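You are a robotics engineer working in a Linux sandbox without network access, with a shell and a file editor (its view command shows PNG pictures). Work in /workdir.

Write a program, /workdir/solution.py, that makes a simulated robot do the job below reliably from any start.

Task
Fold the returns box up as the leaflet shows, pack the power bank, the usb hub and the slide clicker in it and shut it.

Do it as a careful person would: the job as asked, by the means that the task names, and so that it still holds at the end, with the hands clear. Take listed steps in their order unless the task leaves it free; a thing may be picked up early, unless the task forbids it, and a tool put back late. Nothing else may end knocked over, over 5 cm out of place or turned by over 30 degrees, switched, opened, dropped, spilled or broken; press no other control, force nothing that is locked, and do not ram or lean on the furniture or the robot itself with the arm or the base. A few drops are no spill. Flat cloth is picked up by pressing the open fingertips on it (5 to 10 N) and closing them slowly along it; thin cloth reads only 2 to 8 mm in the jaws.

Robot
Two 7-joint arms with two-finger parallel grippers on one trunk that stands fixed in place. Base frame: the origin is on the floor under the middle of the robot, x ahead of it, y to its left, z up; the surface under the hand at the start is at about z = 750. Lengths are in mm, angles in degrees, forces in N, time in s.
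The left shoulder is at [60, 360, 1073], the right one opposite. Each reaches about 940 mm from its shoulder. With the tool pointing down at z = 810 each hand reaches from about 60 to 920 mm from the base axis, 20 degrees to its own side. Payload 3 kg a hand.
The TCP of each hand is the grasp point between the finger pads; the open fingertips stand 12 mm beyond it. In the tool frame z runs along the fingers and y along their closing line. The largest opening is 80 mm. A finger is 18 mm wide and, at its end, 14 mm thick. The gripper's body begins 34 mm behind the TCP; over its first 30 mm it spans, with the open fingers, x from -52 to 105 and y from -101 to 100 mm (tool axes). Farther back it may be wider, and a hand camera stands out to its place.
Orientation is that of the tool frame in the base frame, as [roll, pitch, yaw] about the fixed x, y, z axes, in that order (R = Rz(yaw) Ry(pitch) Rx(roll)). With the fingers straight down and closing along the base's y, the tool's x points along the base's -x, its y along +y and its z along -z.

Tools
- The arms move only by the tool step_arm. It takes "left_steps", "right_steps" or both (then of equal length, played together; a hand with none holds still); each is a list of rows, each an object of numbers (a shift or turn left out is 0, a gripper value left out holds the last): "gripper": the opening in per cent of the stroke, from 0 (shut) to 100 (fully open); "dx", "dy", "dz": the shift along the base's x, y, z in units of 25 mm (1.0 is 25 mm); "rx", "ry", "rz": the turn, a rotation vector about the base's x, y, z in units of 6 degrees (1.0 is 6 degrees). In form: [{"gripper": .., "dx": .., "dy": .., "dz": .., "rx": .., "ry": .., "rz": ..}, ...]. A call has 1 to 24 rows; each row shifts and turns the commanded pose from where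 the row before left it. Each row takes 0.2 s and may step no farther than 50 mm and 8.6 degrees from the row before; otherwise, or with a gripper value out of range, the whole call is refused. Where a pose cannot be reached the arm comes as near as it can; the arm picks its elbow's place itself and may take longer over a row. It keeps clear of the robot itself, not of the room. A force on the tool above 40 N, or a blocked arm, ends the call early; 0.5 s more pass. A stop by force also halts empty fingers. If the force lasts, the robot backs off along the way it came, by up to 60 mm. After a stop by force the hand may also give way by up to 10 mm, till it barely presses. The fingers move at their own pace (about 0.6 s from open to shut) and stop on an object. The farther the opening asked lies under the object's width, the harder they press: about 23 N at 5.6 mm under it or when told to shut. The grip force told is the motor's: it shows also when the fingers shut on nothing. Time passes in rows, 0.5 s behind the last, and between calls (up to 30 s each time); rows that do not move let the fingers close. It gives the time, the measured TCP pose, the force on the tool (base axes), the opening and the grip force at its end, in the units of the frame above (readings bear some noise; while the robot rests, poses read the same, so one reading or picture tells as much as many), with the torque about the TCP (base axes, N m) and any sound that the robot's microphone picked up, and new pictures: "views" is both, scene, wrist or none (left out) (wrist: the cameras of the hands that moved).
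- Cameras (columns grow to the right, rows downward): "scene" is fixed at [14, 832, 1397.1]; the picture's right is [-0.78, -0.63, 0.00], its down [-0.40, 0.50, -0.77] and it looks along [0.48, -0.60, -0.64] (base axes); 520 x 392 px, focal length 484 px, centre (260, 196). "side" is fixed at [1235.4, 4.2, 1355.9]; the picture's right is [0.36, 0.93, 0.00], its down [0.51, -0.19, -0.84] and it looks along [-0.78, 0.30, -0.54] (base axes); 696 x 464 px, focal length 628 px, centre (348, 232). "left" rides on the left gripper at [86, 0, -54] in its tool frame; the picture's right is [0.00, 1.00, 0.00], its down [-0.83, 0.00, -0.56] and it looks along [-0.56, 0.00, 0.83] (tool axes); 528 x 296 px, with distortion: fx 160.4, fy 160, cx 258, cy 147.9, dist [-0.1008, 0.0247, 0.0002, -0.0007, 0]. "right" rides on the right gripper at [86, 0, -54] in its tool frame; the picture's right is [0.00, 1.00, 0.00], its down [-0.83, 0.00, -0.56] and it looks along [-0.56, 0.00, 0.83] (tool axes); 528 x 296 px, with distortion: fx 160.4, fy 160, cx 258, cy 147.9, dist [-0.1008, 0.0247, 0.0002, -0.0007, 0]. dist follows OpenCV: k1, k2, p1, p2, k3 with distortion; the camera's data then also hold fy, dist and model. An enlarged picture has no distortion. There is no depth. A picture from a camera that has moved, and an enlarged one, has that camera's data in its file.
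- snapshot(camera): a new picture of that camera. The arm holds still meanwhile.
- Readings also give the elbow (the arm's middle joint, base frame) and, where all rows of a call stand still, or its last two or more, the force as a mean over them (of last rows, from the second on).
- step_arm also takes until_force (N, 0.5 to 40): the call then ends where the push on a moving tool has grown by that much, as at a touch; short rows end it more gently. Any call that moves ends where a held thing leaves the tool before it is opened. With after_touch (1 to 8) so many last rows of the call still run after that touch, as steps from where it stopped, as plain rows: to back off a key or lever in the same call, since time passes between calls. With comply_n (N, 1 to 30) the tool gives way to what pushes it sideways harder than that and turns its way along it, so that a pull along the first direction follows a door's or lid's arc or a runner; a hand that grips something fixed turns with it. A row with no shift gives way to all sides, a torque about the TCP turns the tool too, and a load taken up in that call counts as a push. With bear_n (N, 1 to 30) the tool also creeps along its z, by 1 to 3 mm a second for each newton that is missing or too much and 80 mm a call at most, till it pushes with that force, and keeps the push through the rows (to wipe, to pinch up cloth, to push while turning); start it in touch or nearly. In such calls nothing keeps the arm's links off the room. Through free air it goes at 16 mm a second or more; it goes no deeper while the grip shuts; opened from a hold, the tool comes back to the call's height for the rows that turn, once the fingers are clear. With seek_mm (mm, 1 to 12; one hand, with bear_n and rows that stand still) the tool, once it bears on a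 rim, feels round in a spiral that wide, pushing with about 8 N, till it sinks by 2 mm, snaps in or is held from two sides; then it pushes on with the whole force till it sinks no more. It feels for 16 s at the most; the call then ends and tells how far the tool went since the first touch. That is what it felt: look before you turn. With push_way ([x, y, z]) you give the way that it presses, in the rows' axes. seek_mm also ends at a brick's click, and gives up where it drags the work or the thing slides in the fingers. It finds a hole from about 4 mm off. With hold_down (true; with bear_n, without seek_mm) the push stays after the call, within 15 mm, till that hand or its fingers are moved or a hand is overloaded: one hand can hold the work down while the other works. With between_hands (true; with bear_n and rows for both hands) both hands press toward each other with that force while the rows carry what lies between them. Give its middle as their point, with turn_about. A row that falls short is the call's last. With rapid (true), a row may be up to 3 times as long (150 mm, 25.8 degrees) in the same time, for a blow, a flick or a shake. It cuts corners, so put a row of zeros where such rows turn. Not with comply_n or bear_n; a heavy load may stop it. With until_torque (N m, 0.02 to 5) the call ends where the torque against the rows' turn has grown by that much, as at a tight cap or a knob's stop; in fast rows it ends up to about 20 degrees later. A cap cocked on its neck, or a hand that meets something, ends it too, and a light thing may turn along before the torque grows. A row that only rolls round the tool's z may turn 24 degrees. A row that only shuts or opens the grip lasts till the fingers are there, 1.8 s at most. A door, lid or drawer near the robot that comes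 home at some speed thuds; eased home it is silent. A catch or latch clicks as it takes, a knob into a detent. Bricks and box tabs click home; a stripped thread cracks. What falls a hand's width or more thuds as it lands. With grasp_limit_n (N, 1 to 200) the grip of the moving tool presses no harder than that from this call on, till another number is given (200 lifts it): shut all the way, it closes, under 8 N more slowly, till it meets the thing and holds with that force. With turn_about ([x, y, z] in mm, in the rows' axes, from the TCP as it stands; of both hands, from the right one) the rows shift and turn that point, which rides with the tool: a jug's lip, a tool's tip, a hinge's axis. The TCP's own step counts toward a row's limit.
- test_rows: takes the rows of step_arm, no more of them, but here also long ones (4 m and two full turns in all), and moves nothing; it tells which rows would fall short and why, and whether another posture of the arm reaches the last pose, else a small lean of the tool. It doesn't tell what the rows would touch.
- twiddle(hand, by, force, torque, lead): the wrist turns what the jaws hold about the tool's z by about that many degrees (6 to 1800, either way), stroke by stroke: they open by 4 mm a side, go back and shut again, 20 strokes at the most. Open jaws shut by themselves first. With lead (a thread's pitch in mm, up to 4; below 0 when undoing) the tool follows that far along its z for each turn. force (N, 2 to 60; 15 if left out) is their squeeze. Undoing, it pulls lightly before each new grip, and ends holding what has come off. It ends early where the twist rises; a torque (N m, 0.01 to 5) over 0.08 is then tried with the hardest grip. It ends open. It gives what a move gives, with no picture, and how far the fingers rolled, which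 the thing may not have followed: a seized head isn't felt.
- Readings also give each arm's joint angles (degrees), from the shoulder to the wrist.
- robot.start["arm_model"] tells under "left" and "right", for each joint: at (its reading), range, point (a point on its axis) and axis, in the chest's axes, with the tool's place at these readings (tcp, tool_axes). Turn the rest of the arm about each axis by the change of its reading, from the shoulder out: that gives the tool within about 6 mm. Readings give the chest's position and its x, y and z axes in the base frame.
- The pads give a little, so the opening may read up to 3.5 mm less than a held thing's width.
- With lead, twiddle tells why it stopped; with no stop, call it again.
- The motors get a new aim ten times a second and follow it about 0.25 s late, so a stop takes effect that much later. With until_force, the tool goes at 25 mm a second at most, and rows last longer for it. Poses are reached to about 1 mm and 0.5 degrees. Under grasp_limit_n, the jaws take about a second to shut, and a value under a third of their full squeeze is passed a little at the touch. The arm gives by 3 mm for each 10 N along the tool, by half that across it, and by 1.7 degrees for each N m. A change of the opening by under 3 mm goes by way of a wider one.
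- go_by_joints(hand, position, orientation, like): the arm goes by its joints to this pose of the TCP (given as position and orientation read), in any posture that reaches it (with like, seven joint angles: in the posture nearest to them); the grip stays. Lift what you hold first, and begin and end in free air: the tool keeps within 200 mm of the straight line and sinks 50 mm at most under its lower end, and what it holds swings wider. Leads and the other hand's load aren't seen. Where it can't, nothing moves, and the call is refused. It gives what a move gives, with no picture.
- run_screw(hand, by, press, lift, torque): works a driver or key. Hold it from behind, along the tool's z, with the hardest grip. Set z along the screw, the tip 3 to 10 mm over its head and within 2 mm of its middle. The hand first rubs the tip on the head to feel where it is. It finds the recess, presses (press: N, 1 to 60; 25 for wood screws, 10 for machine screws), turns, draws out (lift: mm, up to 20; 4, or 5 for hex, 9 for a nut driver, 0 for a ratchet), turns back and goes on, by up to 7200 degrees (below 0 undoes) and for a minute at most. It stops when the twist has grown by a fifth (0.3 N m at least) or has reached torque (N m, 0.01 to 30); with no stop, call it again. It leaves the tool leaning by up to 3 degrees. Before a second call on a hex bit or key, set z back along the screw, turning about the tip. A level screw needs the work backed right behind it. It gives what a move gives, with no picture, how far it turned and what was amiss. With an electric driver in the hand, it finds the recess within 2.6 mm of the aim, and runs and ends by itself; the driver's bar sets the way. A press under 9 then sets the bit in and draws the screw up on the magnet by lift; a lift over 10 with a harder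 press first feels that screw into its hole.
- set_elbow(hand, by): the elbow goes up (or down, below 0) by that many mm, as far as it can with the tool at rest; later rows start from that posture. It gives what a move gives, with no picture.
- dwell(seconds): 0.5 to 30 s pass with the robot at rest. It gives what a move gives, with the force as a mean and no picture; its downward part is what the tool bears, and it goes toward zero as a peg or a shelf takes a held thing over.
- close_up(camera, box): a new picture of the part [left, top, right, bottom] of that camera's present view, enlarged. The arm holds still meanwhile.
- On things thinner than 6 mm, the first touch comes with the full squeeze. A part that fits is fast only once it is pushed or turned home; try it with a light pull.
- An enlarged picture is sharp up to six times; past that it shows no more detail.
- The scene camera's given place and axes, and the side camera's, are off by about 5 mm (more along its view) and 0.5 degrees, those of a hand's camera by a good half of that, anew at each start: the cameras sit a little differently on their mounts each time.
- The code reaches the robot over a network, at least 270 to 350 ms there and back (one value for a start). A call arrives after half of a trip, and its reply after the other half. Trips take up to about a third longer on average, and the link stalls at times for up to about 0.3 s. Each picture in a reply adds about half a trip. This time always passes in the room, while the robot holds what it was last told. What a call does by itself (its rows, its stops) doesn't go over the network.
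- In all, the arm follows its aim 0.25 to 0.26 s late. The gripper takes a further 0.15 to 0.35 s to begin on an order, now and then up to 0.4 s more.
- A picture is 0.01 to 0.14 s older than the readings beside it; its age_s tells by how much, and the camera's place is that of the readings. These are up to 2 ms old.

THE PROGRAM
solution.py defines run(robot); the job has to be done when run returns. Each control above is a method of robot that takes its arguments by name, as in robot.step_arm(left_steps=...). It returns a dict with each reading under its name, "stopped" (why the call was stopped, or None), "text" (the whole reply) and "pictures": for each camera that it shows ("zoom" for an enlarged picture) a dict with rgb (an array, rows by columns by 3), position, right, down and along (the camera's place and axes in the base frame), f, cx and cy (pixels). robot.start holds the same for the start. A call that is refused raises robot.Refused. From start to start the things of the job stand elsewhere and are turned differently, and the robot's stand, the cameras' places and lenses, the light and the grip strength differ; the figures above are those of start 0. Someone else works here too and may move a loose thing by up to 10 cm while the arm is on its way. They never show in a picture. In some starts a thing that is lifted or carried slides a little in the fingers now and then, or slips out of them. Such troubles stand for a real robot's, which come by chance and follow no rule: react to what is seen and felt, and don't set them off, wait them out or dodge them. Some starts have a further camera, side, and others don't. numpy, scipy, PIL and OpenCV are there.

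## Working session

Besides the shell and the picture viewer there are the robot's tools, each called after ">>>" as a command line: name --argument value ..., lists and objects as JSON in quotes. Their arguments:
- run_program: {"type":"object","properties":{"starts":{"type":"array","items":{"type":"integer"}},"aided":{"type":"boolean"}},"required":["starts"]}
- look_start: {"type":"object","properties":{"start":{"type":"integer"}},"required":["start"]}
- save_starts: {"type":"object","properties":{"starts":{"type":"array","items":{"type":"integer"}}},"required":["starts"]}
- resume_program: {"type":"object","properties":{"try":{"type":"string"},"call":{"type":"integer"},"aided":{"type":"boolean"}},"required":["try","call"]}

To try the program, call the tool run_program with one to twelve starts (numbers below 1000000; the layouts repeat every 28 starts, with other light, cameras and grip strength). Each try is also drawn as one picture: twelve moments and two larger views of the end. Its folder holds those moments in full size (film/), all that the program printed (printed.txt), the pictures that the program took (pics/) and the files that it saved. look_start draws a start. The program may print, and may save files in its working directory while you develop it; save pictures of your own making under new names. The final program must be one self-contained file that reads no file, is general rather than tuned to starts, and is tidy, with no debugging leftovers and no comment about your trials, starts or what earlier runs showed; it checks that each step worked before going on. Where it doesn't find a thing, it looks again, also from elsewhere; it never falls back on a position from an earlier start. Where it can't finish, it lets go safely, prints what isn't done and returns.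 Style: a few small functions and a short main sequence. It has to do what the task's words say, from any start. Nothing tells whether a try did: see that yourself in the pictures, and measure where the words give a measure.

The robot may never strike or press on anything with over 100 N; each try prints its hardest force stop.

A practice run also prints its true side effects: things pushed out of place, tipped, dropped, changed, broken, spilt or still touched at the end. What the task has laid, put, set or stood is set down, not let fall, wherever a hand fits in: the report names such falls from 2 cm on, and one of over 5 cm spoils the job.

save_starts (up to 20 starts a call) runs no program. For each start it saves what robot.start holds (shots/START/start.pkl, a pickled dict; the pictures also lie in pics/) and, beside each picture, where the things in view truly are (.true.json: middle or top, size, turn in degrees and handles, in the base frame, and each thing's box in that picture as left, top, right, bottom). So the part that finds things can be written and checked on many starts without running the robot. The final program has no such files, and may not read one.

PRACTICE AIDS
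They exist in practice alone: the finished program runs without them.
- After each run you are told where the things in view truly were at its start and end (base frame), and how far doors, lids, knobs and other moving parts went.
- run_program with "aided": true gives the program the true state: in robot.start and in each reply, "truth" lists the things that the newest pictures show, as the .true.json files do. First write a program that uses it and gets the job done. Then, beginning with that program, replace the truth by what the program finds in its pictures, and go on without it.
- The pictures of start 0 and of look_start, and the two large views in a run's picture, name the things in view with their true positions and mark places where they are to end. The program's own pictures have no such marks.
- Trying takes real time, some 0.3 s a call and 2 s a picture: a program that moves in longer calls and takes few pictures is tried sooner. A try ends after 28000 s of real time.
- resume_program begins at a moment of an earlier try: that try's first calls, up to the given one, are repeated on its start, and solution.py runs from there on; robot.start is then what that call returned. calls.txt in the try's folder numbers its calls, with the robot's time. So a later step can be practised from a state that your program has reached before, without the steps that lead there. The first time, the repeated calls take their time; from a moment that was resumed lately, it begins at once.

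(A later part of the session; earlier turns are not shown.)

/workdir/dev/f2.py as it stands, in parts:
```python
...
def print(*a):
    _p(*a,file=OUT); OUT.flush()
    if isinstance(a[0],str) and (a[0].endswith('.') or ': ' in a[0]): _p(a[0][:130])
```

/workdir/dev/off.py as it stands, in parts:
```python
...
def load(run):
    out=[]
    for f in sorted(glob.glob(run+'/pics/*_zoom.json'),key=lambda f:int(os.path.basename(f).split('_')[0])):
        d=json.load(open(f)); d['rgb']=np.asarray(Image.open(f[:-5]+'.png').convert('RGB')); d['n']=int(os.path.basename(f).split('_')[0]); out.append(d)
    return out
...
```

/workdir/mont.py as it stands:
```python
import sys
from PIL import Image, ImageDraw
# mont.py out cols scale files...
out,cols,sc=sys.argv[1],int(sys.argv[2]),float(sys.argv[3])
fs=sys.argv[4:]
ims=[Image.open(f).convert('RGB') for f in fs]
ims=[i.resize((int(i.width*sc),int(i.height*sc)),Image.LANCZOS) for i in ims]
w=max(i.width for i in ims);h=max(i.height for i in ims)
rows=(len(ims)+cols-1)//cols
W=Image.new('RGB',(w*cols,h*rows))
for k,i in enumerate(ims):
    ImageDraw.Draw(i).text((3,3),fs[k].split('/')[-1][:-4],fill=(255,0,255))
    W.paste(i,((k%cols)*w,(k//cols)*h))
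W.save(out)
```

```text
truly, parts that move: returns box left side turns from 90 (shut) to 0 (open) degrees: 0 at the start, 0 to 148.3 on the way, 89.2 at the end; returns box back wall turns from 90 (shut) to 0 (open) degrees: -0 at the start, -1.2 to 45.1 on the way, 42.5 at the end; returns box front wall turns from 90 (shut) to 0 (open) degrees: -0 at the start, -1.4 to 90.5 on the way, 89.5 at the end; returns box left back ear turns from 90 (shut) to 0 (open) degrees: 0 at the start, -34.7 to 151.3 on the way, 90 at the end; returns box inner wall turns from 90 (shut) to 0 (open) degrees: -0 at the start, -0 to 110 on the way, 94.1 at the end; returns box left front ear turns from 90 (shut) to 0 (open) degrees: -0 at the start, -34.8 to 151.3 on the way, 89.6 at the end; returns box wall top turns from 90 (shut) to 0 (open) degrees: -0 at the start, -0.2 to 97.5 on the way, 85.1 at the end; returns box right side turns from 90 (shut) to 0 (open) degrees: 0 at the start, 0 to 152.2 on the way, 89.8 at the end
The box is folded up, packed and shut.

start 1033: the program ran to its end; ended at 1280 s after 470 calls; force stops 0; side effects: none; picture: runs/072_start1033/film.png
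truly, at the start (base frame, mm): returns box middle [696.0, 160.0, 751.0], turned -4.0 degrees; power bank middle [496.0, -156.0, 760.0], turned 93.0 degrees; returns box inside top [696.0, 162.0, 753.0], turned -4.0 degrees; usb hub middle [600.0, -107.0, 759.0], turned 64.0 degrees; slide clicker middle [767.0, -113.0, 760.0], turned -3.0 degrees; returns box left back ear middle [576.0, 270.0, 751.0], turned to 0.0 degrees (shut 90.0, open 0.0); returns box left lid wing middle [593.0, 370.0, 751.0], turned to 0.0 degrees (shut 90.0, open 0.0); returns box left side middle [569.0, 169.0, 751.0], turned to 0.0 degrees (shut 90.0, open 0.0); returns box back wall middle [703.0, 262.0, 751.0], turned to -0.0 degrees (shut 90.0, open 0.0); returns box lid middle [709.0, 359.0, 751.0], turned to 0.0 degrees (shut 90.0, open 0.0); returns box left front ear middle [563.0, 66.0, 751.0], turned to -0.0 degrees (shut 90.0, open 0.0); returns box inner wall middle [686.0, 1.0, 751.0], turned to -0.0 degrees (shut 90.0, open 0.0); returns box lid flap middle [716.0, 451.0, 751.0], turned to 0.0 degrees (shut 90.0, open 0.0); returns box wall top middle [688.0, 29.0, 751.0], turned to -0.0 degrees (shut 90.0, open 0.0); returns box front wall middle [689.0, 58.0, 751.0], turned to -0.0 degrees (shut 90.0, open 0.0); returns box right lid wing middle [826.0, 355.0, 751.0], turned to 0.0 degrees (shut 90.0, open 0.0)
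truly, at the end (base frame, mm): returns box middle [542.0, 4.0, 751.0], turned -89.0 degrees; power bank middle [543.0, 70.0, 763.0], turned 92.0 degrees; returns box inside top [544.0, 4.0, 753.0], turned -89.0 degrees; usb hub middle [542.0, 10.0, 762.0], turned 2.0 degrees; slide clicker middle [546.0, -48.0, 763.0], turned -89.0 degrees; returns box right lid wing middle [546.0, -94.0, 784.0], turned to 87.8 degrees (shut 90.0, open 0.0); returns box right side middle [544.0, -98.0, 777.0], turned to 89.2 degrees (shut 90.0, open 0.0); returns box right front ear middle [470.0, -70.0, 777.0], turned to 89.6 degrees (shut 90.0, open 0.0); returns box wall top middle [468.0, 2.0, 803.0], turned to 85.5 degrees (shut 90.0, open 0.0); returns box lid middle [548.0, 4.0, 803.0], turned to 90.6 degrees (shut 90.0, open 0.0); returns box right back ear middle [616.0, -68.0, 777.0], turned to 89.9 degrees (shut 90.0, open 0.0); returns box lid flap middle [481.0, 3.0, 783.0], turned to 103.3 degrees (shut 90.0, open 0.0)
truly, parts that move: returns box left back ear turns from 90 (shut) to 0 (open) degrees: 0 at the start, -38.8 to 150.5 on the way, 89.9 at the end; returns box left lid wing turns from 90 (shut) to 0 (open) degrees: 0 at the start, 0 to 95.3 on the way, 87.9 at the end; returns box left side turns from 90 (shut) to 0 (open) degrees: 0 at the start, 0 to 149.2 on the way, 89.6 at the end; returns box back wall turns from 90 (shut) to 0 (open) degrees: -0 at the start, -0.5 to 45.4 on the way, 44.2 at the end; returns box lid turns from 90 (shut) to 0 (open) degrees: 0 at the start, -0.3 to 90.6 on the way, 90.6 at the end; returns box left front ear turns from 90 (shut) to 0 (open) degrees: -0 at the start, -38.8 to 151.2 on the way, 89.6 at the end;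 returns box inner wall turns from 90 (shut) to 0 (open) degrees: -0 at the start, -0 to 110.2 on the way, 93.6 at the end; returns box lid flap turns from 90 (shut) to 0 (open) degrees: 0 at the start, 0 to 172 on the way, 103.3 at the end
The box is folded up, packed and shut.

start 1034: the program ran to its end; ended at 1289 s after 476 calls; force stops 0; side effects: none; picture: runs/072_start1034/film.png
truly, at the start (base frame, mm): returns box middle [570.0, 178.0, 751.0], turned 9.0 degrees; power bank middle [748.0, -195.0, 760.0], turned 5.0 degrees; returns box inside top [569.0, 180.0, 753.0], turned 9.0 degrees; usb hub middle [556.0, -276.0, 759.0], turned 86.0 degrees; slide clicker middle [556.0, -96.0, 760.0], turned 58.0 degrees; returns box right side middle [695.0, 198.0, 751.0], turned to 0.0 degrees (shut 90.0, open 0.0); returns box right back ear middle [679.0, 298.0, 751.0], turned to 0.0 degrees (shut 90.0, open 0.0); returns box back wall middle [554.0, 279.0, 751.0], turned to -0.0 degrees (shut 90.0, open 0.0); returns box right front ear middle [711.0, 97.0, 751.0], turned to -0.0 degrees (shut 90.0, open 0.0); returns box front wall middle [585.0, 77.0, 751.0], turned to -0.0 degrees (shut 90.0, open 0.0); returns box wall top middle [590.0, 49.0, 751.0], turned to -0.0 degrees (shut 90.0, open 0.0); returns box right lid wing middle [654.0, 396.0, 751.0], turned to 0.0 degrees (shut 90.0, open 0.0); returns box lid middle [539.0, 375.0, 751.0], turned to 0.0 degrees (shut 90.0, open 0.0); returns box left side middle [444.0, 159.0, 751.0], turned to 0.0 degrees (shut 90.0, open 0.0); returns box inner wall middle [594.0, 21.0, 751.0], turned to -0.0 degrees (shut 90.0, open 0.0); returns box left back ear middle [428.0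, 260.0, 751.0], turned to 0.0 degrees (shut 90.0, open 0.0)
truly, at the end (base frame, mm): returns box middle [536.0, -3.0, 751.0], turned -92.0 degrees; power bank middle [543.0, 60.0, 763.0], turned -92.0 degrees; returns box inside top [538.0, -3.0, 753.0], turned -92.0 degrees; usb hub middle [540.0, 2.0, 762.0], turned -2.0 degrees; slide clicker middle [539.0, -53.0, 763.0], turned 88.0 degrees; returns box right lid wing middle [535.0, -101.0, 783.0], turned to 87.9 degrees (shut 90.0, open 0.0); returns box right side middle [533.0, -105.0, 777.0], turned to 89.6 degrees (shut 90.0, open 0.0); returns box right front ear middle [461.0, -73.0, 777.0], turned to 89.6 degrees (shut 90.0, open 0.0); returns box wall top middle [463.0, -1.0, 803.0], turned to 86.3 degrees (shut 90.0, open 0.0); returns box lid middle [541.0, -3.0, 803.0], turned to 89.4 degrees (shut 90.0, open 0.0); returns box right back ear middle [607.0, -78.0, 777.0], turned to 90.0 degrees (shut 90.0, open 0.0); returns box lid flap middle [474.0, -1.0, 782.0], turned to 103.1 degrees (shut 90.0, open 0.0); returns box inner wall middle [467.0, -1.0, 778.0], turned to 92.8 degrees (shut 90.0, open 0.0); returns box front wall middle [460.0, -1.0, 777.0], turned to 89.4 degrees (shut 90.0, open 0.0)
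truly, parts that move: returns box right side turns from 90 (shut) to 0 (open) degrees: 0 at the start, 0 to 149.4 on the way, 89.6 at the end; returns box right back ear turns from 90 (shut) to 0 (open) degrees: 0 at the start, -39.5 to 151.3 on the way, 90 at the end; returns box back wall turns from 90 (shut) to 0 (open) degrees: -0 at the start, -0.7 to 44.6 on the way, 44 at the end; returns box right front ear turns from 90 (shut) to 0 (open) degrees: -0 at the start, -39.6 to 151.4 on the way, 89.6 at the end; returns box front wall turns from 90 (shut) to 0 (open) degrees: -0 at the start, -2 to 90.5 on the way, 89.4 at the end; returns box wall top turns from 90 (shut) to 0 (open) degrees: -0 at the start, -0.1 to 97.6 on the way, 86.3 at the end; returns box right lid wing turns from 90 (shut) to 0 (open) degrees: 0 at the start, -0.1 to 99 on the way, 87.9 at the end; returns box lid turns from 90 (shut) to 0 (open) degrees: 0 at the start, -0.2 to 89.4 on the way, 89.4 at the end
carry: stopped in row 7 (right hand): the held thing left the tool; the commanded pose is now the measured one
The box is folded up, packed and shut.

start 1035: the program ran to its end; ended at 1280 s after 461 calls; force stops 0; side effects: none; picture: runs/072_start1035/film.png
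truly, at the start (base frame, mm): returns box middle [568.0, 173.0, 751.0], turned 18.0 degrees; power bank middle [525.0, -84.0, 760.0], turned 13.0 degrees; returns box inside top [567.0, 174.0, 753.0], turned 18.0 degrees; usb hub middle [836.0, -21.0, 759.0], turned 110.0 degrees; slide clicker middle [684.0, -94.0, 760.0], turned -177.0 degrees; returns box back wall middle [535.0, 270.0, 751.0], turned to -0.0 degrees (shut 90.0, open 0.0); returns box right back ear middle [656.0, 309.0, 751.0], turned to 0.0 degrees (shut 90.0, open 0.0); returns box right side middle [688.0, 213.0, 751.0], turned to 0.0 degrees (shut 90.0, open 0.0); returns box lid middle [505.0, 362.0, 751.0], turned to -0.0 degrees (shut 90.0, open 0.0); returns box left back ear middle [415.0, 229.0, 751.0], turned to 0.0 degrees (shut 90.0, open 0.0); returns box left side middle [447.0, 133.0, 751.0], turned to 0.0 degrees (shut 90.0, open 0.0); returns box front wall middle [600.0, 76.0, 751.0], turned to -0.0 degrees (shut 90.0, open 0.0); returns box right lid wing middle [614.0, 401.0, 751.0], turned to 0.0 degrees (shut 90.0, open 0.0); returns box wall top middle [609.0, 48.0, 751.0], turned to -0.0 degrees (shut 90.0, open 0.0); returns box right front ear middle [720.0, 115.0, 751.0], turned to -0.0 degrees (shut 90.0, open 0.0); returns box left lid wing middle [393.0, 328.0, 751.0], turned to 0.0 degrees (shut 90.0, open 0.0)
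truly, at the end (base frame, mm): returns box middle [542.0, 1.0, 751.0], turned -90.0 degrees; power bank middle [546.0, 67.0, 763.0], turned -90.0 degrees; returns box inside top [544.0, 1.0, 753.0], turned -90.0 degrees; usb hub middle [546.0, 7.0, 762.0], turned 0.0 degrees; slide clicker middle [546.0, -53.0, 763.0], turned 90.0 degrees; returns box right lid wing middle [546.0, -97.0, 783.0], turned to 87.9 degrees (shut 90.0, open 0.0); returns box right side middle [543.0, -101.0, 777.0], turned to 89.8 degrees (shut 90.0, open 0.0); returns box right front ear middle [469.0, -72.0, 777.0], turned to 89.6 degrees (shut 90.0, open 0.0); returns box wall top middle [469.0, 0.0, 803.0], turned to 86.0 degrees (shut 90.0, open 0.0); returns box lid middle [548.0, 1.0, 803.0], turned to 91.1 degrees (shut 90.0, open 0.0); returns box right back ear middle [616.0, -72.0, 777.0], turned to 89.5 degrees (shut 90.0, open 0.0); returns box lid flap middle [482.0, 0.0, 782.0], turned to 103.3 degrees (shut 90.0, open 0.0); returns box inner wall middle [473.0, 0.0, 778.0], turned to 93.2 degrees (shut 90.0, open 0.0); returns box front wall middle [465.0, 0.0, 777.0], turned to 89.4 degrees (shut 90.0, open 0.0)
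truly, parts that move: returns box back wall turns from 90 (shut) to 0 (open) degrees: -0 at the start, -0.3 to 45.4 on the way, 42.7 at the end; returns box right back ear turns from 90 (shut) to 0 (open) degrees: 0 at the start, -41 to 151.2 on the way, 89.5 at the end; returns box right side turns from 90 (shut) to 0 (open) degrees: 0 at the start, 0 to 149.7 on the way, 89.8 at the end; returns box lid turns from 90 (shut) to 0 (open) degrees: -0 at the start, -0.1 to 91.1 on the way, 91.1 at the end; returns box left back ear turns from 90 (shut) to 0 (open) degrees: 0 at the start, -46.4 to 151.2 on the way, 89.4 at the end; returns box left side turns from 90 (shut) to 0 (open) degrees: 0 at the start, 0 to 151.2 on the way, 89.7 at the end; returns box front wall turns from 90 (shut) to 0 (open) degrees: -0 at the start, -1.7 to 90.5 on the way, 89.4 at the end; returns box right lid wing turns from 90 (shut) to 0 (open) degrees: 0 at the start, -0.1 to 100.3 on the way, 87.9 at the end
The box is folded up, packed and shut.
```

View /workdir/runs/072_start1027/film.png

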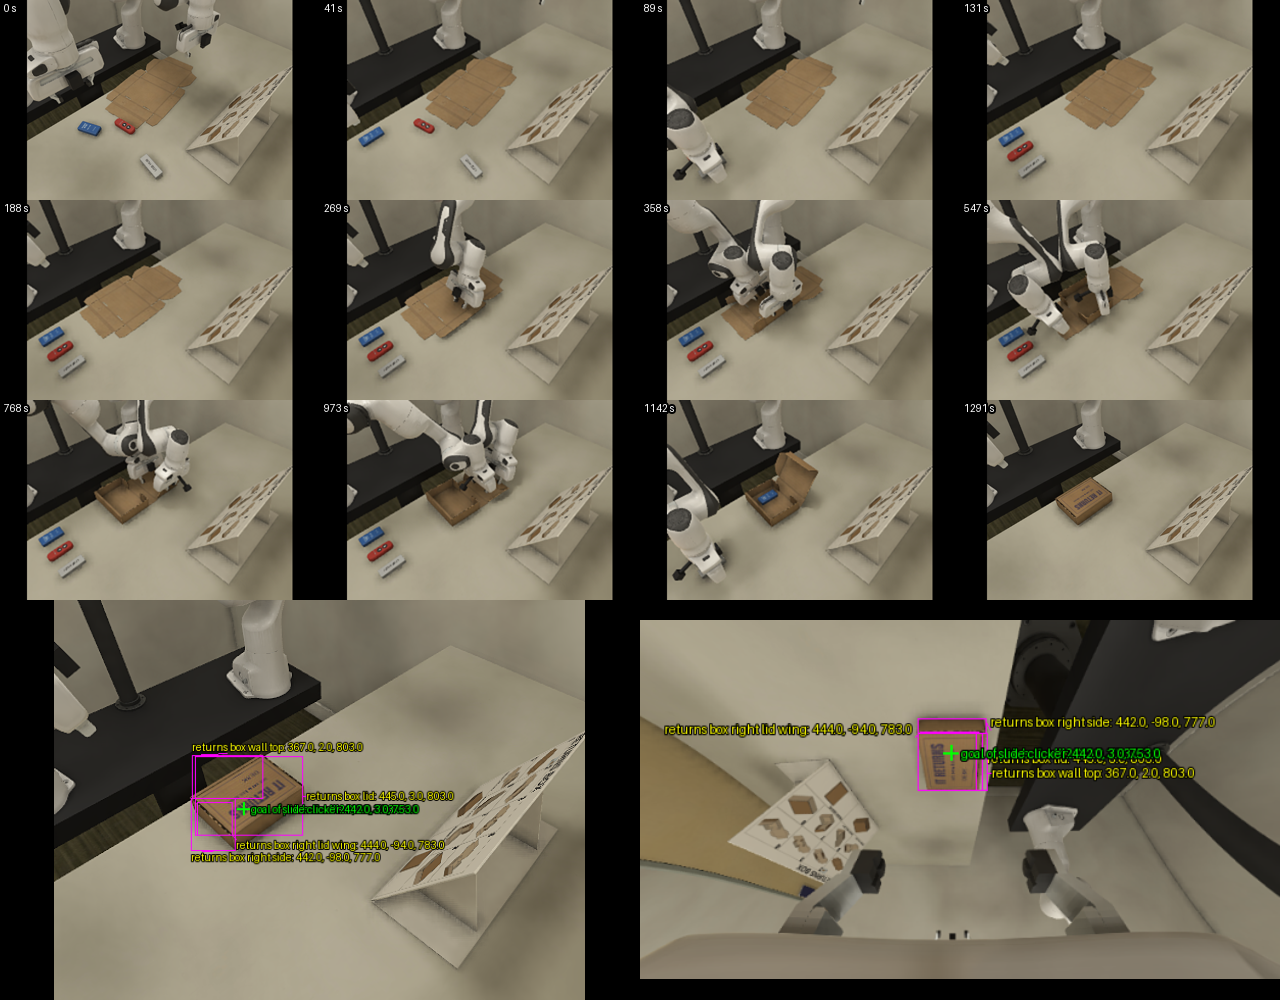

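```bash
cd /workdir && ls runs/072_start1027 runs/072_start1027/film && ls runs/072_start1027/pics | tail -30 && cat runs/072_start1027/printed.txt && head -5 runs/072_start1027/calls.txt | cut -c1-300
```

```text
runs/072_start1027:
calls.txt
film
film.png
pics
printed.txt
solution.py

runs/072_start1027/film:
00_0s.png
01_41s.png
02_89s.png
03_131s.png
04_188s.png
05_269s.png
06_358s.png
07_547s.png
08_768s.png
09_973s.png
10_1142s.png
11_1291s.png
460_zoom.json
460_zoom.png
461_zoom.json
461_zoom.png
464_zoom.json
464_zoom.png
479_zoom.json
479_zoom.png
480_zoom.json
480_zoom.png
483_zoom.json
483_zoom.png
496_zoom.json
496_zoom.png
497_zoom.json
497_zoom.png
499_zoom.json
499_zoom.png
511_zoom.json
511_zoom.png
512_zoom.json
512_zoom.png
523_zoom.json
523_zoom.png
524_zoom.json
524_zoom.png
534_zoom.json
534_zoom.png
535_zoom.json
535_zoom.png
slide_blank: stopped in row 7 (left hand): the force on the tool passed its limit at 40 N (the readings are from after the stop); the commanded pose is now the measured one
The box is folded up, packed and shut.
1 3.8 s step_arm
2 4.2 s close_up
3 4.8 s close_up
4 7.7 s step_arm
5 8.0 s close_up
```

```bash
cd /workdir && cat > dev/ends.py <<'EOF'
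import sys, glob, json, re, os
from PIL import Image, ImageDraw
runs = sorted(glob.glob(f"runs/{sys.argv[1]}_start*"))
W, H = 330, 240
sheet = Image.new("RGB", (W * 4, H * ((len(runs) + 1) // 2)))
for k, run in enumerate(runs):
    pics = sorted(glob.glob(run + "/pics/*_zoom.json"), key=lambda p: int(os.path.basename(p).split("_")[0]))
    tray = [p for p in pics if 1060 < json.load(open(p))["position"][2] < 1095][-1]
    end = sorted(glob.glob(run + "/film/*.png"))[-1]
    for j, p in enumerate((tray.replace(".json", ".png"), end)):
        im = Image.open(p).convert("RGB"); im.thumbnail((W, H))
        ImageDraw.Draw(im).text((3, 3), run.split("start")[1], fill=(255, 255, 0))
        sheet.paste(im, (W * (2 * (k % 2) + j), H * (k // 2)))
sheet.save(f"v/ends_{sys.argv[1]}.png")
EOF
python3 dev/ends.py 072
```

```text
(no output)
```

View /workdir/v/ends_072.png

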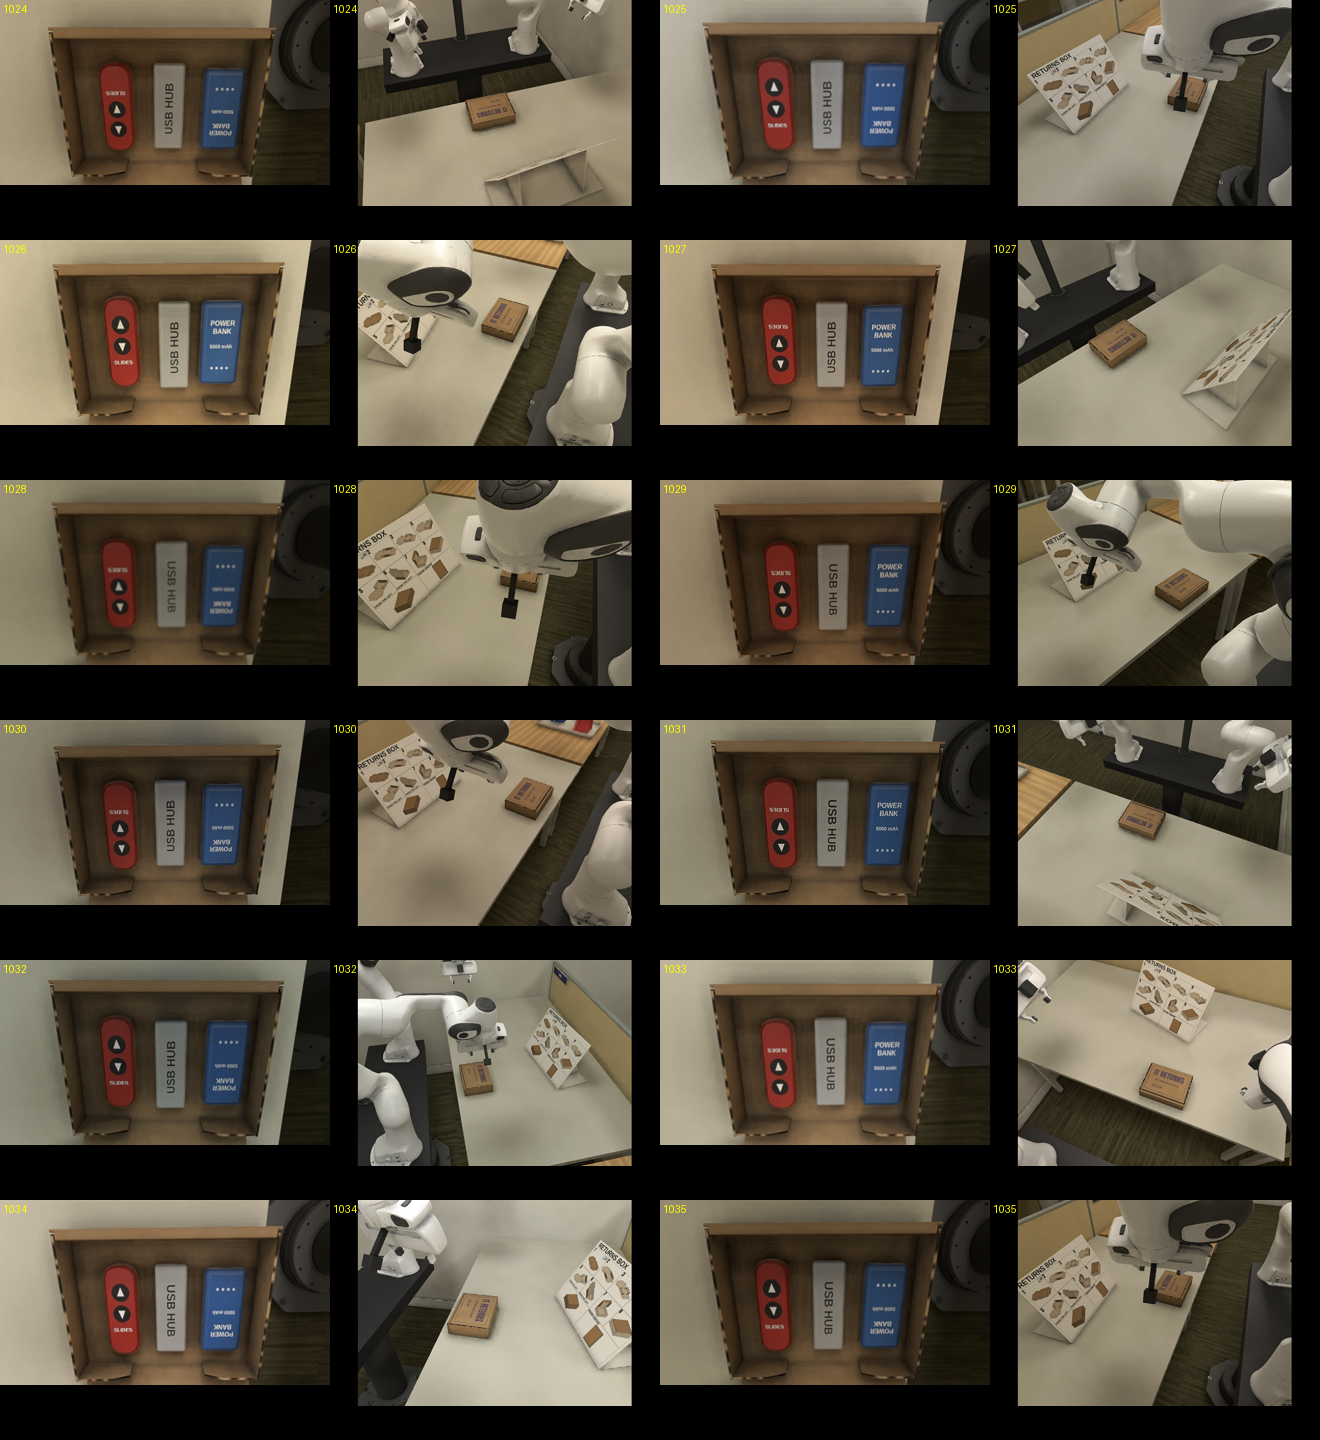

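```bash
cd /workdir && for d in runs/00[0-3]*; do echo $d $(ls $d/pics 2>/dev/null | head -8); done | head; ls v
```

```text
runs/003_start5 000_left.json 000_left.png 000_right.json 000_right.png 000_scene.json 000_scene.png 000_side.json 000_side.png
055_start7_a.png
055_start9_a.png
a.png
b.png
c.png
d.png
ends_072.png
flat.png
jam.png
m.png
m1006.png
scenes0.png
scenes1.png
w16.png
z1006.png
```

```bash
cd /workdir && ls runs | head -12; for d in runs/00*; do ls $d/pics | grep -c zoom | sed "s|^|$d |"; done | head -12; ls runs/072_start1033/film; python3 -c "
from PIL import Image
im=Image.open('runs/072_start1033/film/00_0s.png');print(im.size)"
```

```text
003_start5
004_start8
005_start14
006_start3
007_start3
008_start3
009_start3
010_start3
011_start3
012_start3
013_start3
014_start3
runs/003_start5 12
runs/004_start8 12
runs/005_start14 8
runs/006_start3 8
runs/007_start3 8
runs/008_start3 0
runs/009_start3 8
00_0s.png
01_45s.png
02_73s.png
03_122s.png
04_184s.png
05_237s.png
06_378s.png
07_505s.png
08_721s.png
09_995s.png
10_1113s.png
11_1280s.png
(640, 400)
```

```bash
cd /workdir && python3 mont.py v/m.png 4 0.5 runs/003_start5/pics/*zoom.png runs/004_start8/pics/*zoom.png 2>&1 | tail -2; ls runs/003_start5/pics/*zoom.png runs/004_start8/pics/*zoom.png | tr '\n' ' '
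```

```text
runs/003_start5/pics/002_zoom.png runs/003_start5/pics/003_zoom.png runs/003_start5/pics/004_zoom.png runs/003_start5/pics/005_zoom.png runs/003_start5/pics/006_zoom.png runs/003_start5/pics/007_zoom.png runs/004_start8/pics/002_zoom.png runs/004_start8/pics/005_zoom.png runs/004_start8/pics/007_zoom.png runs/004_start8/pics/022_zoom.png runs/004_start8/pics/023_zoom.png runs/004_start8/pics/024_zoom.png 
```

View /workdir/v/m.png

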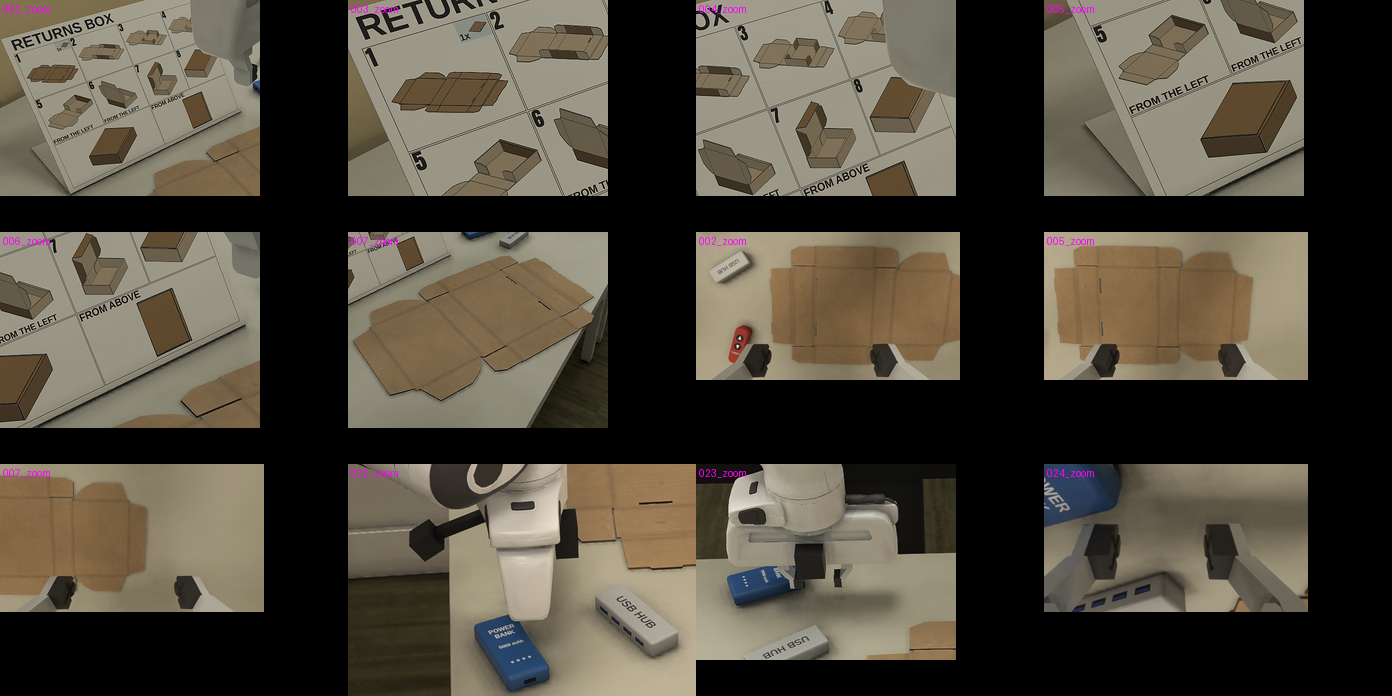

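```bash
cd /workdir
ls dev; cat dev/w2.py dev/f2.py; cat dev/dry.py | head -60; cat dev/mv.py pr.sh; grep -n "EDGE" -A6 dev/st2.py | head -20
```

```text
aid.py
air.py
air2.py
core.py
dry.py
e1.py
e10.py
e11.py
e12.py
e13.py
e14.py
e15.py
e16.py
e17.py
e2.py
e3.py
e4.py
e5.py
e6.py
e7.py
e8.py
e9.py
edge.py
ends.py
f1.py
f2.py
fk.py
fl.py
ht.py
lay.py
lay2.py
lib0.py
m1.py
mv.py
o1.py
o2.py
o3.py
o4.py
off.py
off2.py
off3.py
off4.py
off5.py
orc.py
pl.py
r1.py
r2.py
rect.py
st.py
st2.py
steps.py
steps_054.py
t1.py
t2.py
t3.py
top.py
vis0.py
vis1.py
vis2.py
vis3.py
vis4.py
vis5.py
w0.py
w1.py
w2.py

# ---- dev wrapper: logs truth beside the estimates
import pickle
np.set_printoptions(precision=1, suppress=True, linewidth=200)
JOINTS=False; T={}; LOG=[]; N=[0]; TAG=['start']; PICS=[]; MOVES=[]
def note(r):
    for t in r.get('truth') or []: T[t['name'].replace('returns box ','').replace('left ','near ').replace('right ','far ').replace('lid w','w').replace('lid f','f')]=t
_call=Arms.call
def _c(self,control,**a):
    r=_call(self,control,**a); note(r); N[0]+=1
    if control in('step_arm','go_by_joints','dwell'): MOVES.append((TAG[0],N[0],control,a,{k:v for k,v in r.items() if k not in('pictures','truth')},{h:self.aim[h].point for h in HANDS}))
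    if control=='close_up': PICS.append((a['camera'],r['pictures']['zoom']))
    return r
Arms.call=_c
def tbox():
    b=T['returns box']; return Box(*b['centre'][:2],b['yaw'],{k:T[k]['now'] for k in PANELS if k in T})
def rec(eyes,tag):
    LOG.append(dict(tag=tag,n=N[0],views=list(PICS),T=dict(T),est=(eyes.box.origin,eyes.box.yaw,eyes.box.angles),cams={h:(c.error,c.white) for h,c in eyes.cameras.items()})); PICS.clear()
    pickle.dump(LOG,open('log.pkl','wb')); pickle.dump(MOVES,open('moves.pkl','wb'))
_look=Eyes.look
def _l(self,angles=None):
    old=self.box
    try: _look(self,angles)
    finally: rec(self,TAG[0])
    b=self.box; t=tbox() if 'returns box' in T else b
    print(TAG[0],N[0],round(self.arms.reading['clock']),b.origin[:2],round(b.yaw,1),'err',(b.origin-t.origin)[:2],' '.join(f"{''.join(w[0] for w in k.split()) if ' ' in k else k}:{b[k]:.0f}/{t[k]:.0f}" for k in PANELS if k in (angles or {}) or abs(b[k]-old[k])>6 or abs(b[k]-t[k])>12),'clk',self.arms.clicks,*([[round(self.arms.reading[h+'_joint angles'][k]) for k in(0,1,2,4)] for h in HANDS] if JOINTS else []))
Eyes.look=_l
def wrap(cls,name):
    f=getattr(cls,name)
    def g(self,*a):
        try: r=f(self,*a)
        finally: rec(self,name)
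        print(name,N[0],self.edge,{k[:5]:np.r_[p.origin[:2],p.yaw].round().tolist() for k,p in self.places.items()},len(r) if name=='packed' else ''); return r
    setattr(cls,name,g)
for n in('find','find_all','packed'): wrap(Eyes,n)
_fi=fit_item
def fit_item(v,item,place,floor=0):
    p,m=_fi(v,item,place,floor); print(' hover',item.name,N[0],round(m,2),(p.origin-place.origin)[:2],(p.origin-T[item.name]['centre'])[:2] if item.name in T else ''); return p,m
_attempt=attempt
SPY={}
def attempt(step,arms,*a):
    TAG[0]=step.__name__; old=arms.move
    if step.__name__ in SPY:
        hand,keys=SPY[step.__name__]; box=a[0]
        def mv(*aa,**k):
            r=old(*aa,**k)
            if hand in k:
                if T: arms.call('snapshot',camera='scene')
                p=arms.pose(hand); b=tbox() if T else box
                print('  ',N[0],'tip',box.local(p.point+12*p.axes[:,2])[1:],'gap',arms.gap(hand),arms.reading[hand+'_grasp_force'],'F',(arms.force(hand)@box.axes)[1:],np.array([b[k] for k in keys]),box.local(b.origin)[:2],arms.clicks)
            return r
        arms.move=mv
    try: return _attempt(step,arms,*a)
    finally: arms.move=old

_p=print; OUT=open('out.txt','w')
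def print(*a):
    _p(*a,file=OUT); OUT.flush()
    if isinstance(a[0],str) and (a[0].endswith('.') or ': ' in a[0]): _p(a[0][:130])

np.set_printoptions(precision=1, suppress=True, linewidth=200)
def show(*a): pass
def truth(*a): pass
def ang(n): return 90
class Dry(Arms):
    """records the waypoints instead of moving"""
    def __init__(s,real):
        s.aim={h:real.pose(h) for h in HANDS}; s.way=[dict(s.aim)]; s.real=real; s.n=0
    def move(s,mm=40,deg=8,rest=0,options=None,**ways):
        ways={h:w if isinstance(w,list) else [w] for h,w in ways.items()}
        for k in range(max(map(len,ways.values()))):
            for h,w in ways.items(): s.aim[h]=w[min(k,len(w)-1)]
            s.way.append(dict(s.aim))
    def sync(s,*h): pass
    def wait(s,t): pass
    def pose(s,h): return s.aim[h]
    def force(s,h): s.n+=1; return vec(0,0,100*s.n)
    def gap(s,h): return 3
    def test(s,F):
        W=list(s.way)
        def cost(i):
            c=0
            for h in HANDS:
                a,b,d=(W[j][h] for j in(i-1,i,i+1)); 
                ab=Rotation.from_matrix(b.axes@a.axes.T).as_rotvec(degrees=True); bd=Rotation.from_matrix(d.axes@b.axes.T).as_rotvec(degrees=True)
                if np.linalg.norm(ab+bd)>170: return 1e9
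                p=np.r_[b.point-a.point,2.5*ab]; q=np.r_[d.point-b.point,2.5*bd]; t=np.clip(p@(p+q)/max(1e-9,(p+q)@(p+q)),0,1)
                c=max(c,np.linalg.norm(p-t*(p+q)))
            return c
        while len(W)>25: W.pop(min(range(1,len(W)-1),key=cost))
        rows={h+'_steps':[dict(zip(("dx","dy","dz","rx","ry","rz"),np.r_[(b[h].point-a[h].point)/25,Rotation.from_matrix(b[h].axes@a[h].axes.T).as_rotvec(degrees=True)/6].tolist())) for a,b in zip(W,W[1:])] for h in HANDS}
        try: t=s.real.robot.test_rows(**rows)['text']
        except Exception as e: return 'REFUSED '+str(e)[:80]
        import re
        if 'short' not in t: return None
        m=re.search(r'rows? (\d+)',t)
        k=int(m.group(1)) if m else 0
        return t[:170].replace('\n',' ')+f" @L{F.local(W[k]['left'].point).round()} R{F.local(W[k]['right'].point).round()}"
def ears(end,side):
    def f(a,b):
        if end<0: press(a,b,'left',0,215,upright(-90))
        else: press(a,b,'right',0,-160,upright(90))
        fold_ear(a,b,'right' if end<0 else 'left',side,end,-26)
    return f
JOBS=dict(page=lift_far_panels,near=lambda a,b:fold_near_side(a,b,0),far=lambda a,b:fold_far_side(a,b,17),eFf=ears(-1,1),eNf=ears(-1,-1),eFb=ears(1,1),eNb=ears(1,-1),
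  front=raise_front,roll=lambda a,b:roll_front(a,b,36),fwing=lambda a,b:fold_far_wing(a,b,17,166),nwing=lambda a,b:fold_near_wing(a,b,0,166),lflap=lift_flap,flap=lambda a,b:fold_flap(a,b,17,172),lid=raise_lid,shut=lambda a,b:shut_lid(a,b,17))
def run(robot):
    real=Arms(robot); real.home()
    for x,y in PLACES:
        F=Frame(x,y,0.5)
        for n,j in JOBS.items():
            d=Dry(real); j(d,F); r=d.test(F)
            if r: print(x,y,n,r)
import pickle,sys,numpy as np
np.set_printoptions(precision=1,suppress=True,linewidth=200)
M=pickle.load(open(f'runs/{sys.argv[1]}/moves.pkl','rb'))
a,b=int(sys.argv[2]),int(sys.argv[3]); hands=sys.argv[4:] or ['right']
for tag,n,c,args,r,aim in M:
    if a<=n<=b:
        rows={k[0]:len(v) for k,v in args.items() if k.endswith('_steps')}
        print(tag[:10],n,c[:4],rows,{k[:7]:v for k,v in args.items() if k in('until_force','grasp_limit_n','seconds')},round(r['clock'],1),*[(h[0],r[h+'_position'],[round(x) for x in r[h+'_wrist_force']],r[h+'_opening'],round(r[h+'_grasp_force'])) for h in hands],(r['stopped'] or '')[:120])
#!/bin/sh
# pr.sh RUNPREFIX [from-pattern] [width]
for d in runs/$1*; do echo $d; sed -e "s/'//g" -e 's/\.0,/,/g; s/  */ /g' $(ls $d/out.txt $d/printed.txt 2>/dev/null | head -1) | sed -n "/${2:-.}/,\$p" | cut -c1-${3:-170}; done
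1:EDGE=[307,377,320,277,420,317,427,480,440,267,330,367,370,420,370,313,403,427,327,310,383,420,327,427,320,433,413,437]
2-def cs(a): return math.cos(math.radians(a)),math.sin(math.radians(a))
3-def yaw_of(h,R):
4-    zt=R[:,2]; ax=np.cross(zt,-Z); n=np.linalg.norm(ax)
5-    U=Rot.from_rotvec(ax/n*math.asin(min(1,n))).as_matrix()@R if n>1e-6 else R
6-    y=math.degrees(math.atan2(-U[1,0],-U[0,0]))
7-    lo=-260 if h=='left' else -100
```

```bash
cd /workdir && grep -h "^crease_lid\|^raise_lid" runs/06[56]*/out.txt | sed -e 's/  */ /g' | awk '{print $1, $(NF-4), $(NF-3), $(NF-2)}' | sort | awk '{printf "%s | ", $0} END {print ""}' | cut -c1-2500; grep -h "^raise_flap" runs/066*/out.txt | cut -c1-150; cat dev/f1.py dev/o3.py
```

```text
crease_lid -0.6] bw:42/23 lid:19/14 | crease_lid -0.6] bw:43/22 lid:17/13 | crease_lid -0.7] bw:46/22 lid:11/13 | crease_lid -0.8] bw:39/21 lid:23/13 | crease_lid -0.8] bw:42/23 lid:19/13 | crease_lid -1.2] bw:42/23 lid:18/13 | crease_lid -1.3] bw:40/22 lid:22/14 | crease_lid 0.3] bw:39/21 lid:23/13 | crease_lid 0.5] bw:47/22 lid:11/13 | crease_lid 0.7] bw:40/23 lid:20/12 | crease_lid 0.8] bw:39/23 lid:23/13 | crease_lid 0.9] bw:40/22 lid:21/13 | crease_lid 0.9] bw:41/22 lid:19/13 | crease_lid 1.2] bw:40/21 lid:20/12 | crease_lid 1.3] bw:42/23 lid:19/14 | crease_lid 1.3] bw:45/22 lid:14/12 | crease_lid 1.3] bw:47/23 lid:9/12 | crease_lid 1.5] bw:40/22 lid:22/13 | crease_lid 1.5] bw:43/22 lid:16/13 | crease_lid 1.8] bw:41/23 lid:18/12 | crease_lid 2.6] bw:39/18 lid:24/16 | crease_lid ] bw:40/23 lid:20/12 | crease_lid ] bw:40/23 lid:20/12 | crease_lid ] bw:45/23 lid:12/12 | raise_lid -0.1] bw:18/-0 lid:4/-0 | raise_lid -0.1] bw:18/-0 lid:7/-0 | raise_lid -0.3] bw:17/-0 lid:7/0 | raise_lid -0.7] bw:19/-0 lid:6/0 | raise_lid -0.8] bw:17/-0 lid:5/-0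 | raise_lid -1.3] bw:17/-0 lid:5/-0 | raise_lid -1.3] bw:18/-0 lid:6/-0 | raise_lid -1.4] bw:17/-0 lid:6/-0 | raise_lid -1.4] bw:19/-0 lid:4/-1 | raise_lid 0.3] bw:17/-0 lid:6/-0 | raise_lid 0.5] bw:18/-0 lid:5/-0 | raise_lid 0.5] bw:18/-0 lid:6/-0 | raise_lid 0.6] bw:20/-0 lid:4/-0 | raise_lid 0.7] bw:17/-0 lid:6/-0 | raise_lid 0.7] bw:19/-0 lid:3/-0 | raise_lid 0.8] bw:20/-0 lid:4/-0 | raise_lid 0.9] bw:18/-0 lid:5/-0 | raise_lid 0.9] bw:18/-0 lid:6/-0 | raise_lid 1.3] bw:18/-0 lid:5/-0 | raise_lid 1.5] bw:0/-0 lid:11/13 | raise_lid 2.2] bw:18/-0 lid:5/-0 | raise_lid ] bw:17/-0 lid:5/-0 | raise_lid ] bw:18/-0 lid:5/-0 | raise_lid ] bw:18/-0 lid:6/0 | raise_lid ] bw:25/-0 lid:5/15 | 
raise_flap 320 883 [526.9  39.3] 0.0 err [-0.1  1.3] flap:18/18 clk 2
raise_flap 330 892 [469.9  28.1] -2.7 err [ 0.9 -0.9] flap:17/17 clk 2
raise_flap 323 868 [470.2  27.5] -2.7 err [0.2 1.5] flap:18/18 clk 2
raise_flap 318 864 [495.8  20.6] 1.1 err [0.8 1.6] flap:17/18 clk 2
raise_flap 340 903 [537.8  41.1] 1.2 err [-0.2  0.1] flap:18/19 clk 2
raise_flap 386 1063 [470.4  28. ] -2.6 err [1.4 1. ] flap:18/17 clk 2
raise_flap 322 893 [545.9  41.9] 1.8 err [ 0.9 -1.1] flap:17/17 clk 2
raise_flap 362 949 [471.3  26.6] -2.9 err [1.3 0.6] flap:19/18 clk 2
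raise_flap 334 890 [547.1  33.9] 0.8 err [ 1.1 -0.1] flap:19/18 clk 2
raise_flap 322 858 [529.7  41.5] 0.3 err [0.7 0.5] flap:18/19 clk 2
raise_flap 335 904 [542.7  39.1] 1.2 err [-0.3 -0.9] flap:17/18 clk 2
raise_flap 333 895 [536.   37.7] 1.4 err [-0.  -0.3] flap:17/18 clk 2
_mv=Arms.move; FORCED=[]
def mv(self,*a,**k):
    if TAG[0]=='roll_front' and k.get('grip')==200 and not FORCED and round(self.robot.start['left_position'][0]) in (519,):
        FORCED.append(1); raise Trouble('forced')
    return _mv(self,*a,**k)
Arms.move=mv
_p=print; OUT=open('out.txt','w')
def print(*a):
    _p(*a,file=OUT); OUT.flush()
    if isinstance(a[0],str) and (a[0].endswith('.') or ': ' in a[0]): _p(a[0][:130])

SPY['press_lid']=('right',['back wall','lid','flap'])
def fold_flap(arms, box):
    press(arms, box, "right", 0, 160, upright(90, (0, -8)))
    fold(arms, "left", box.child(0, FLAP, 90), 42.4, box["flap"], 148, 70, (10, 20))
LID=(LID[0],(fold_flap,{"flap":(75,90)}),*LID[2:])
```

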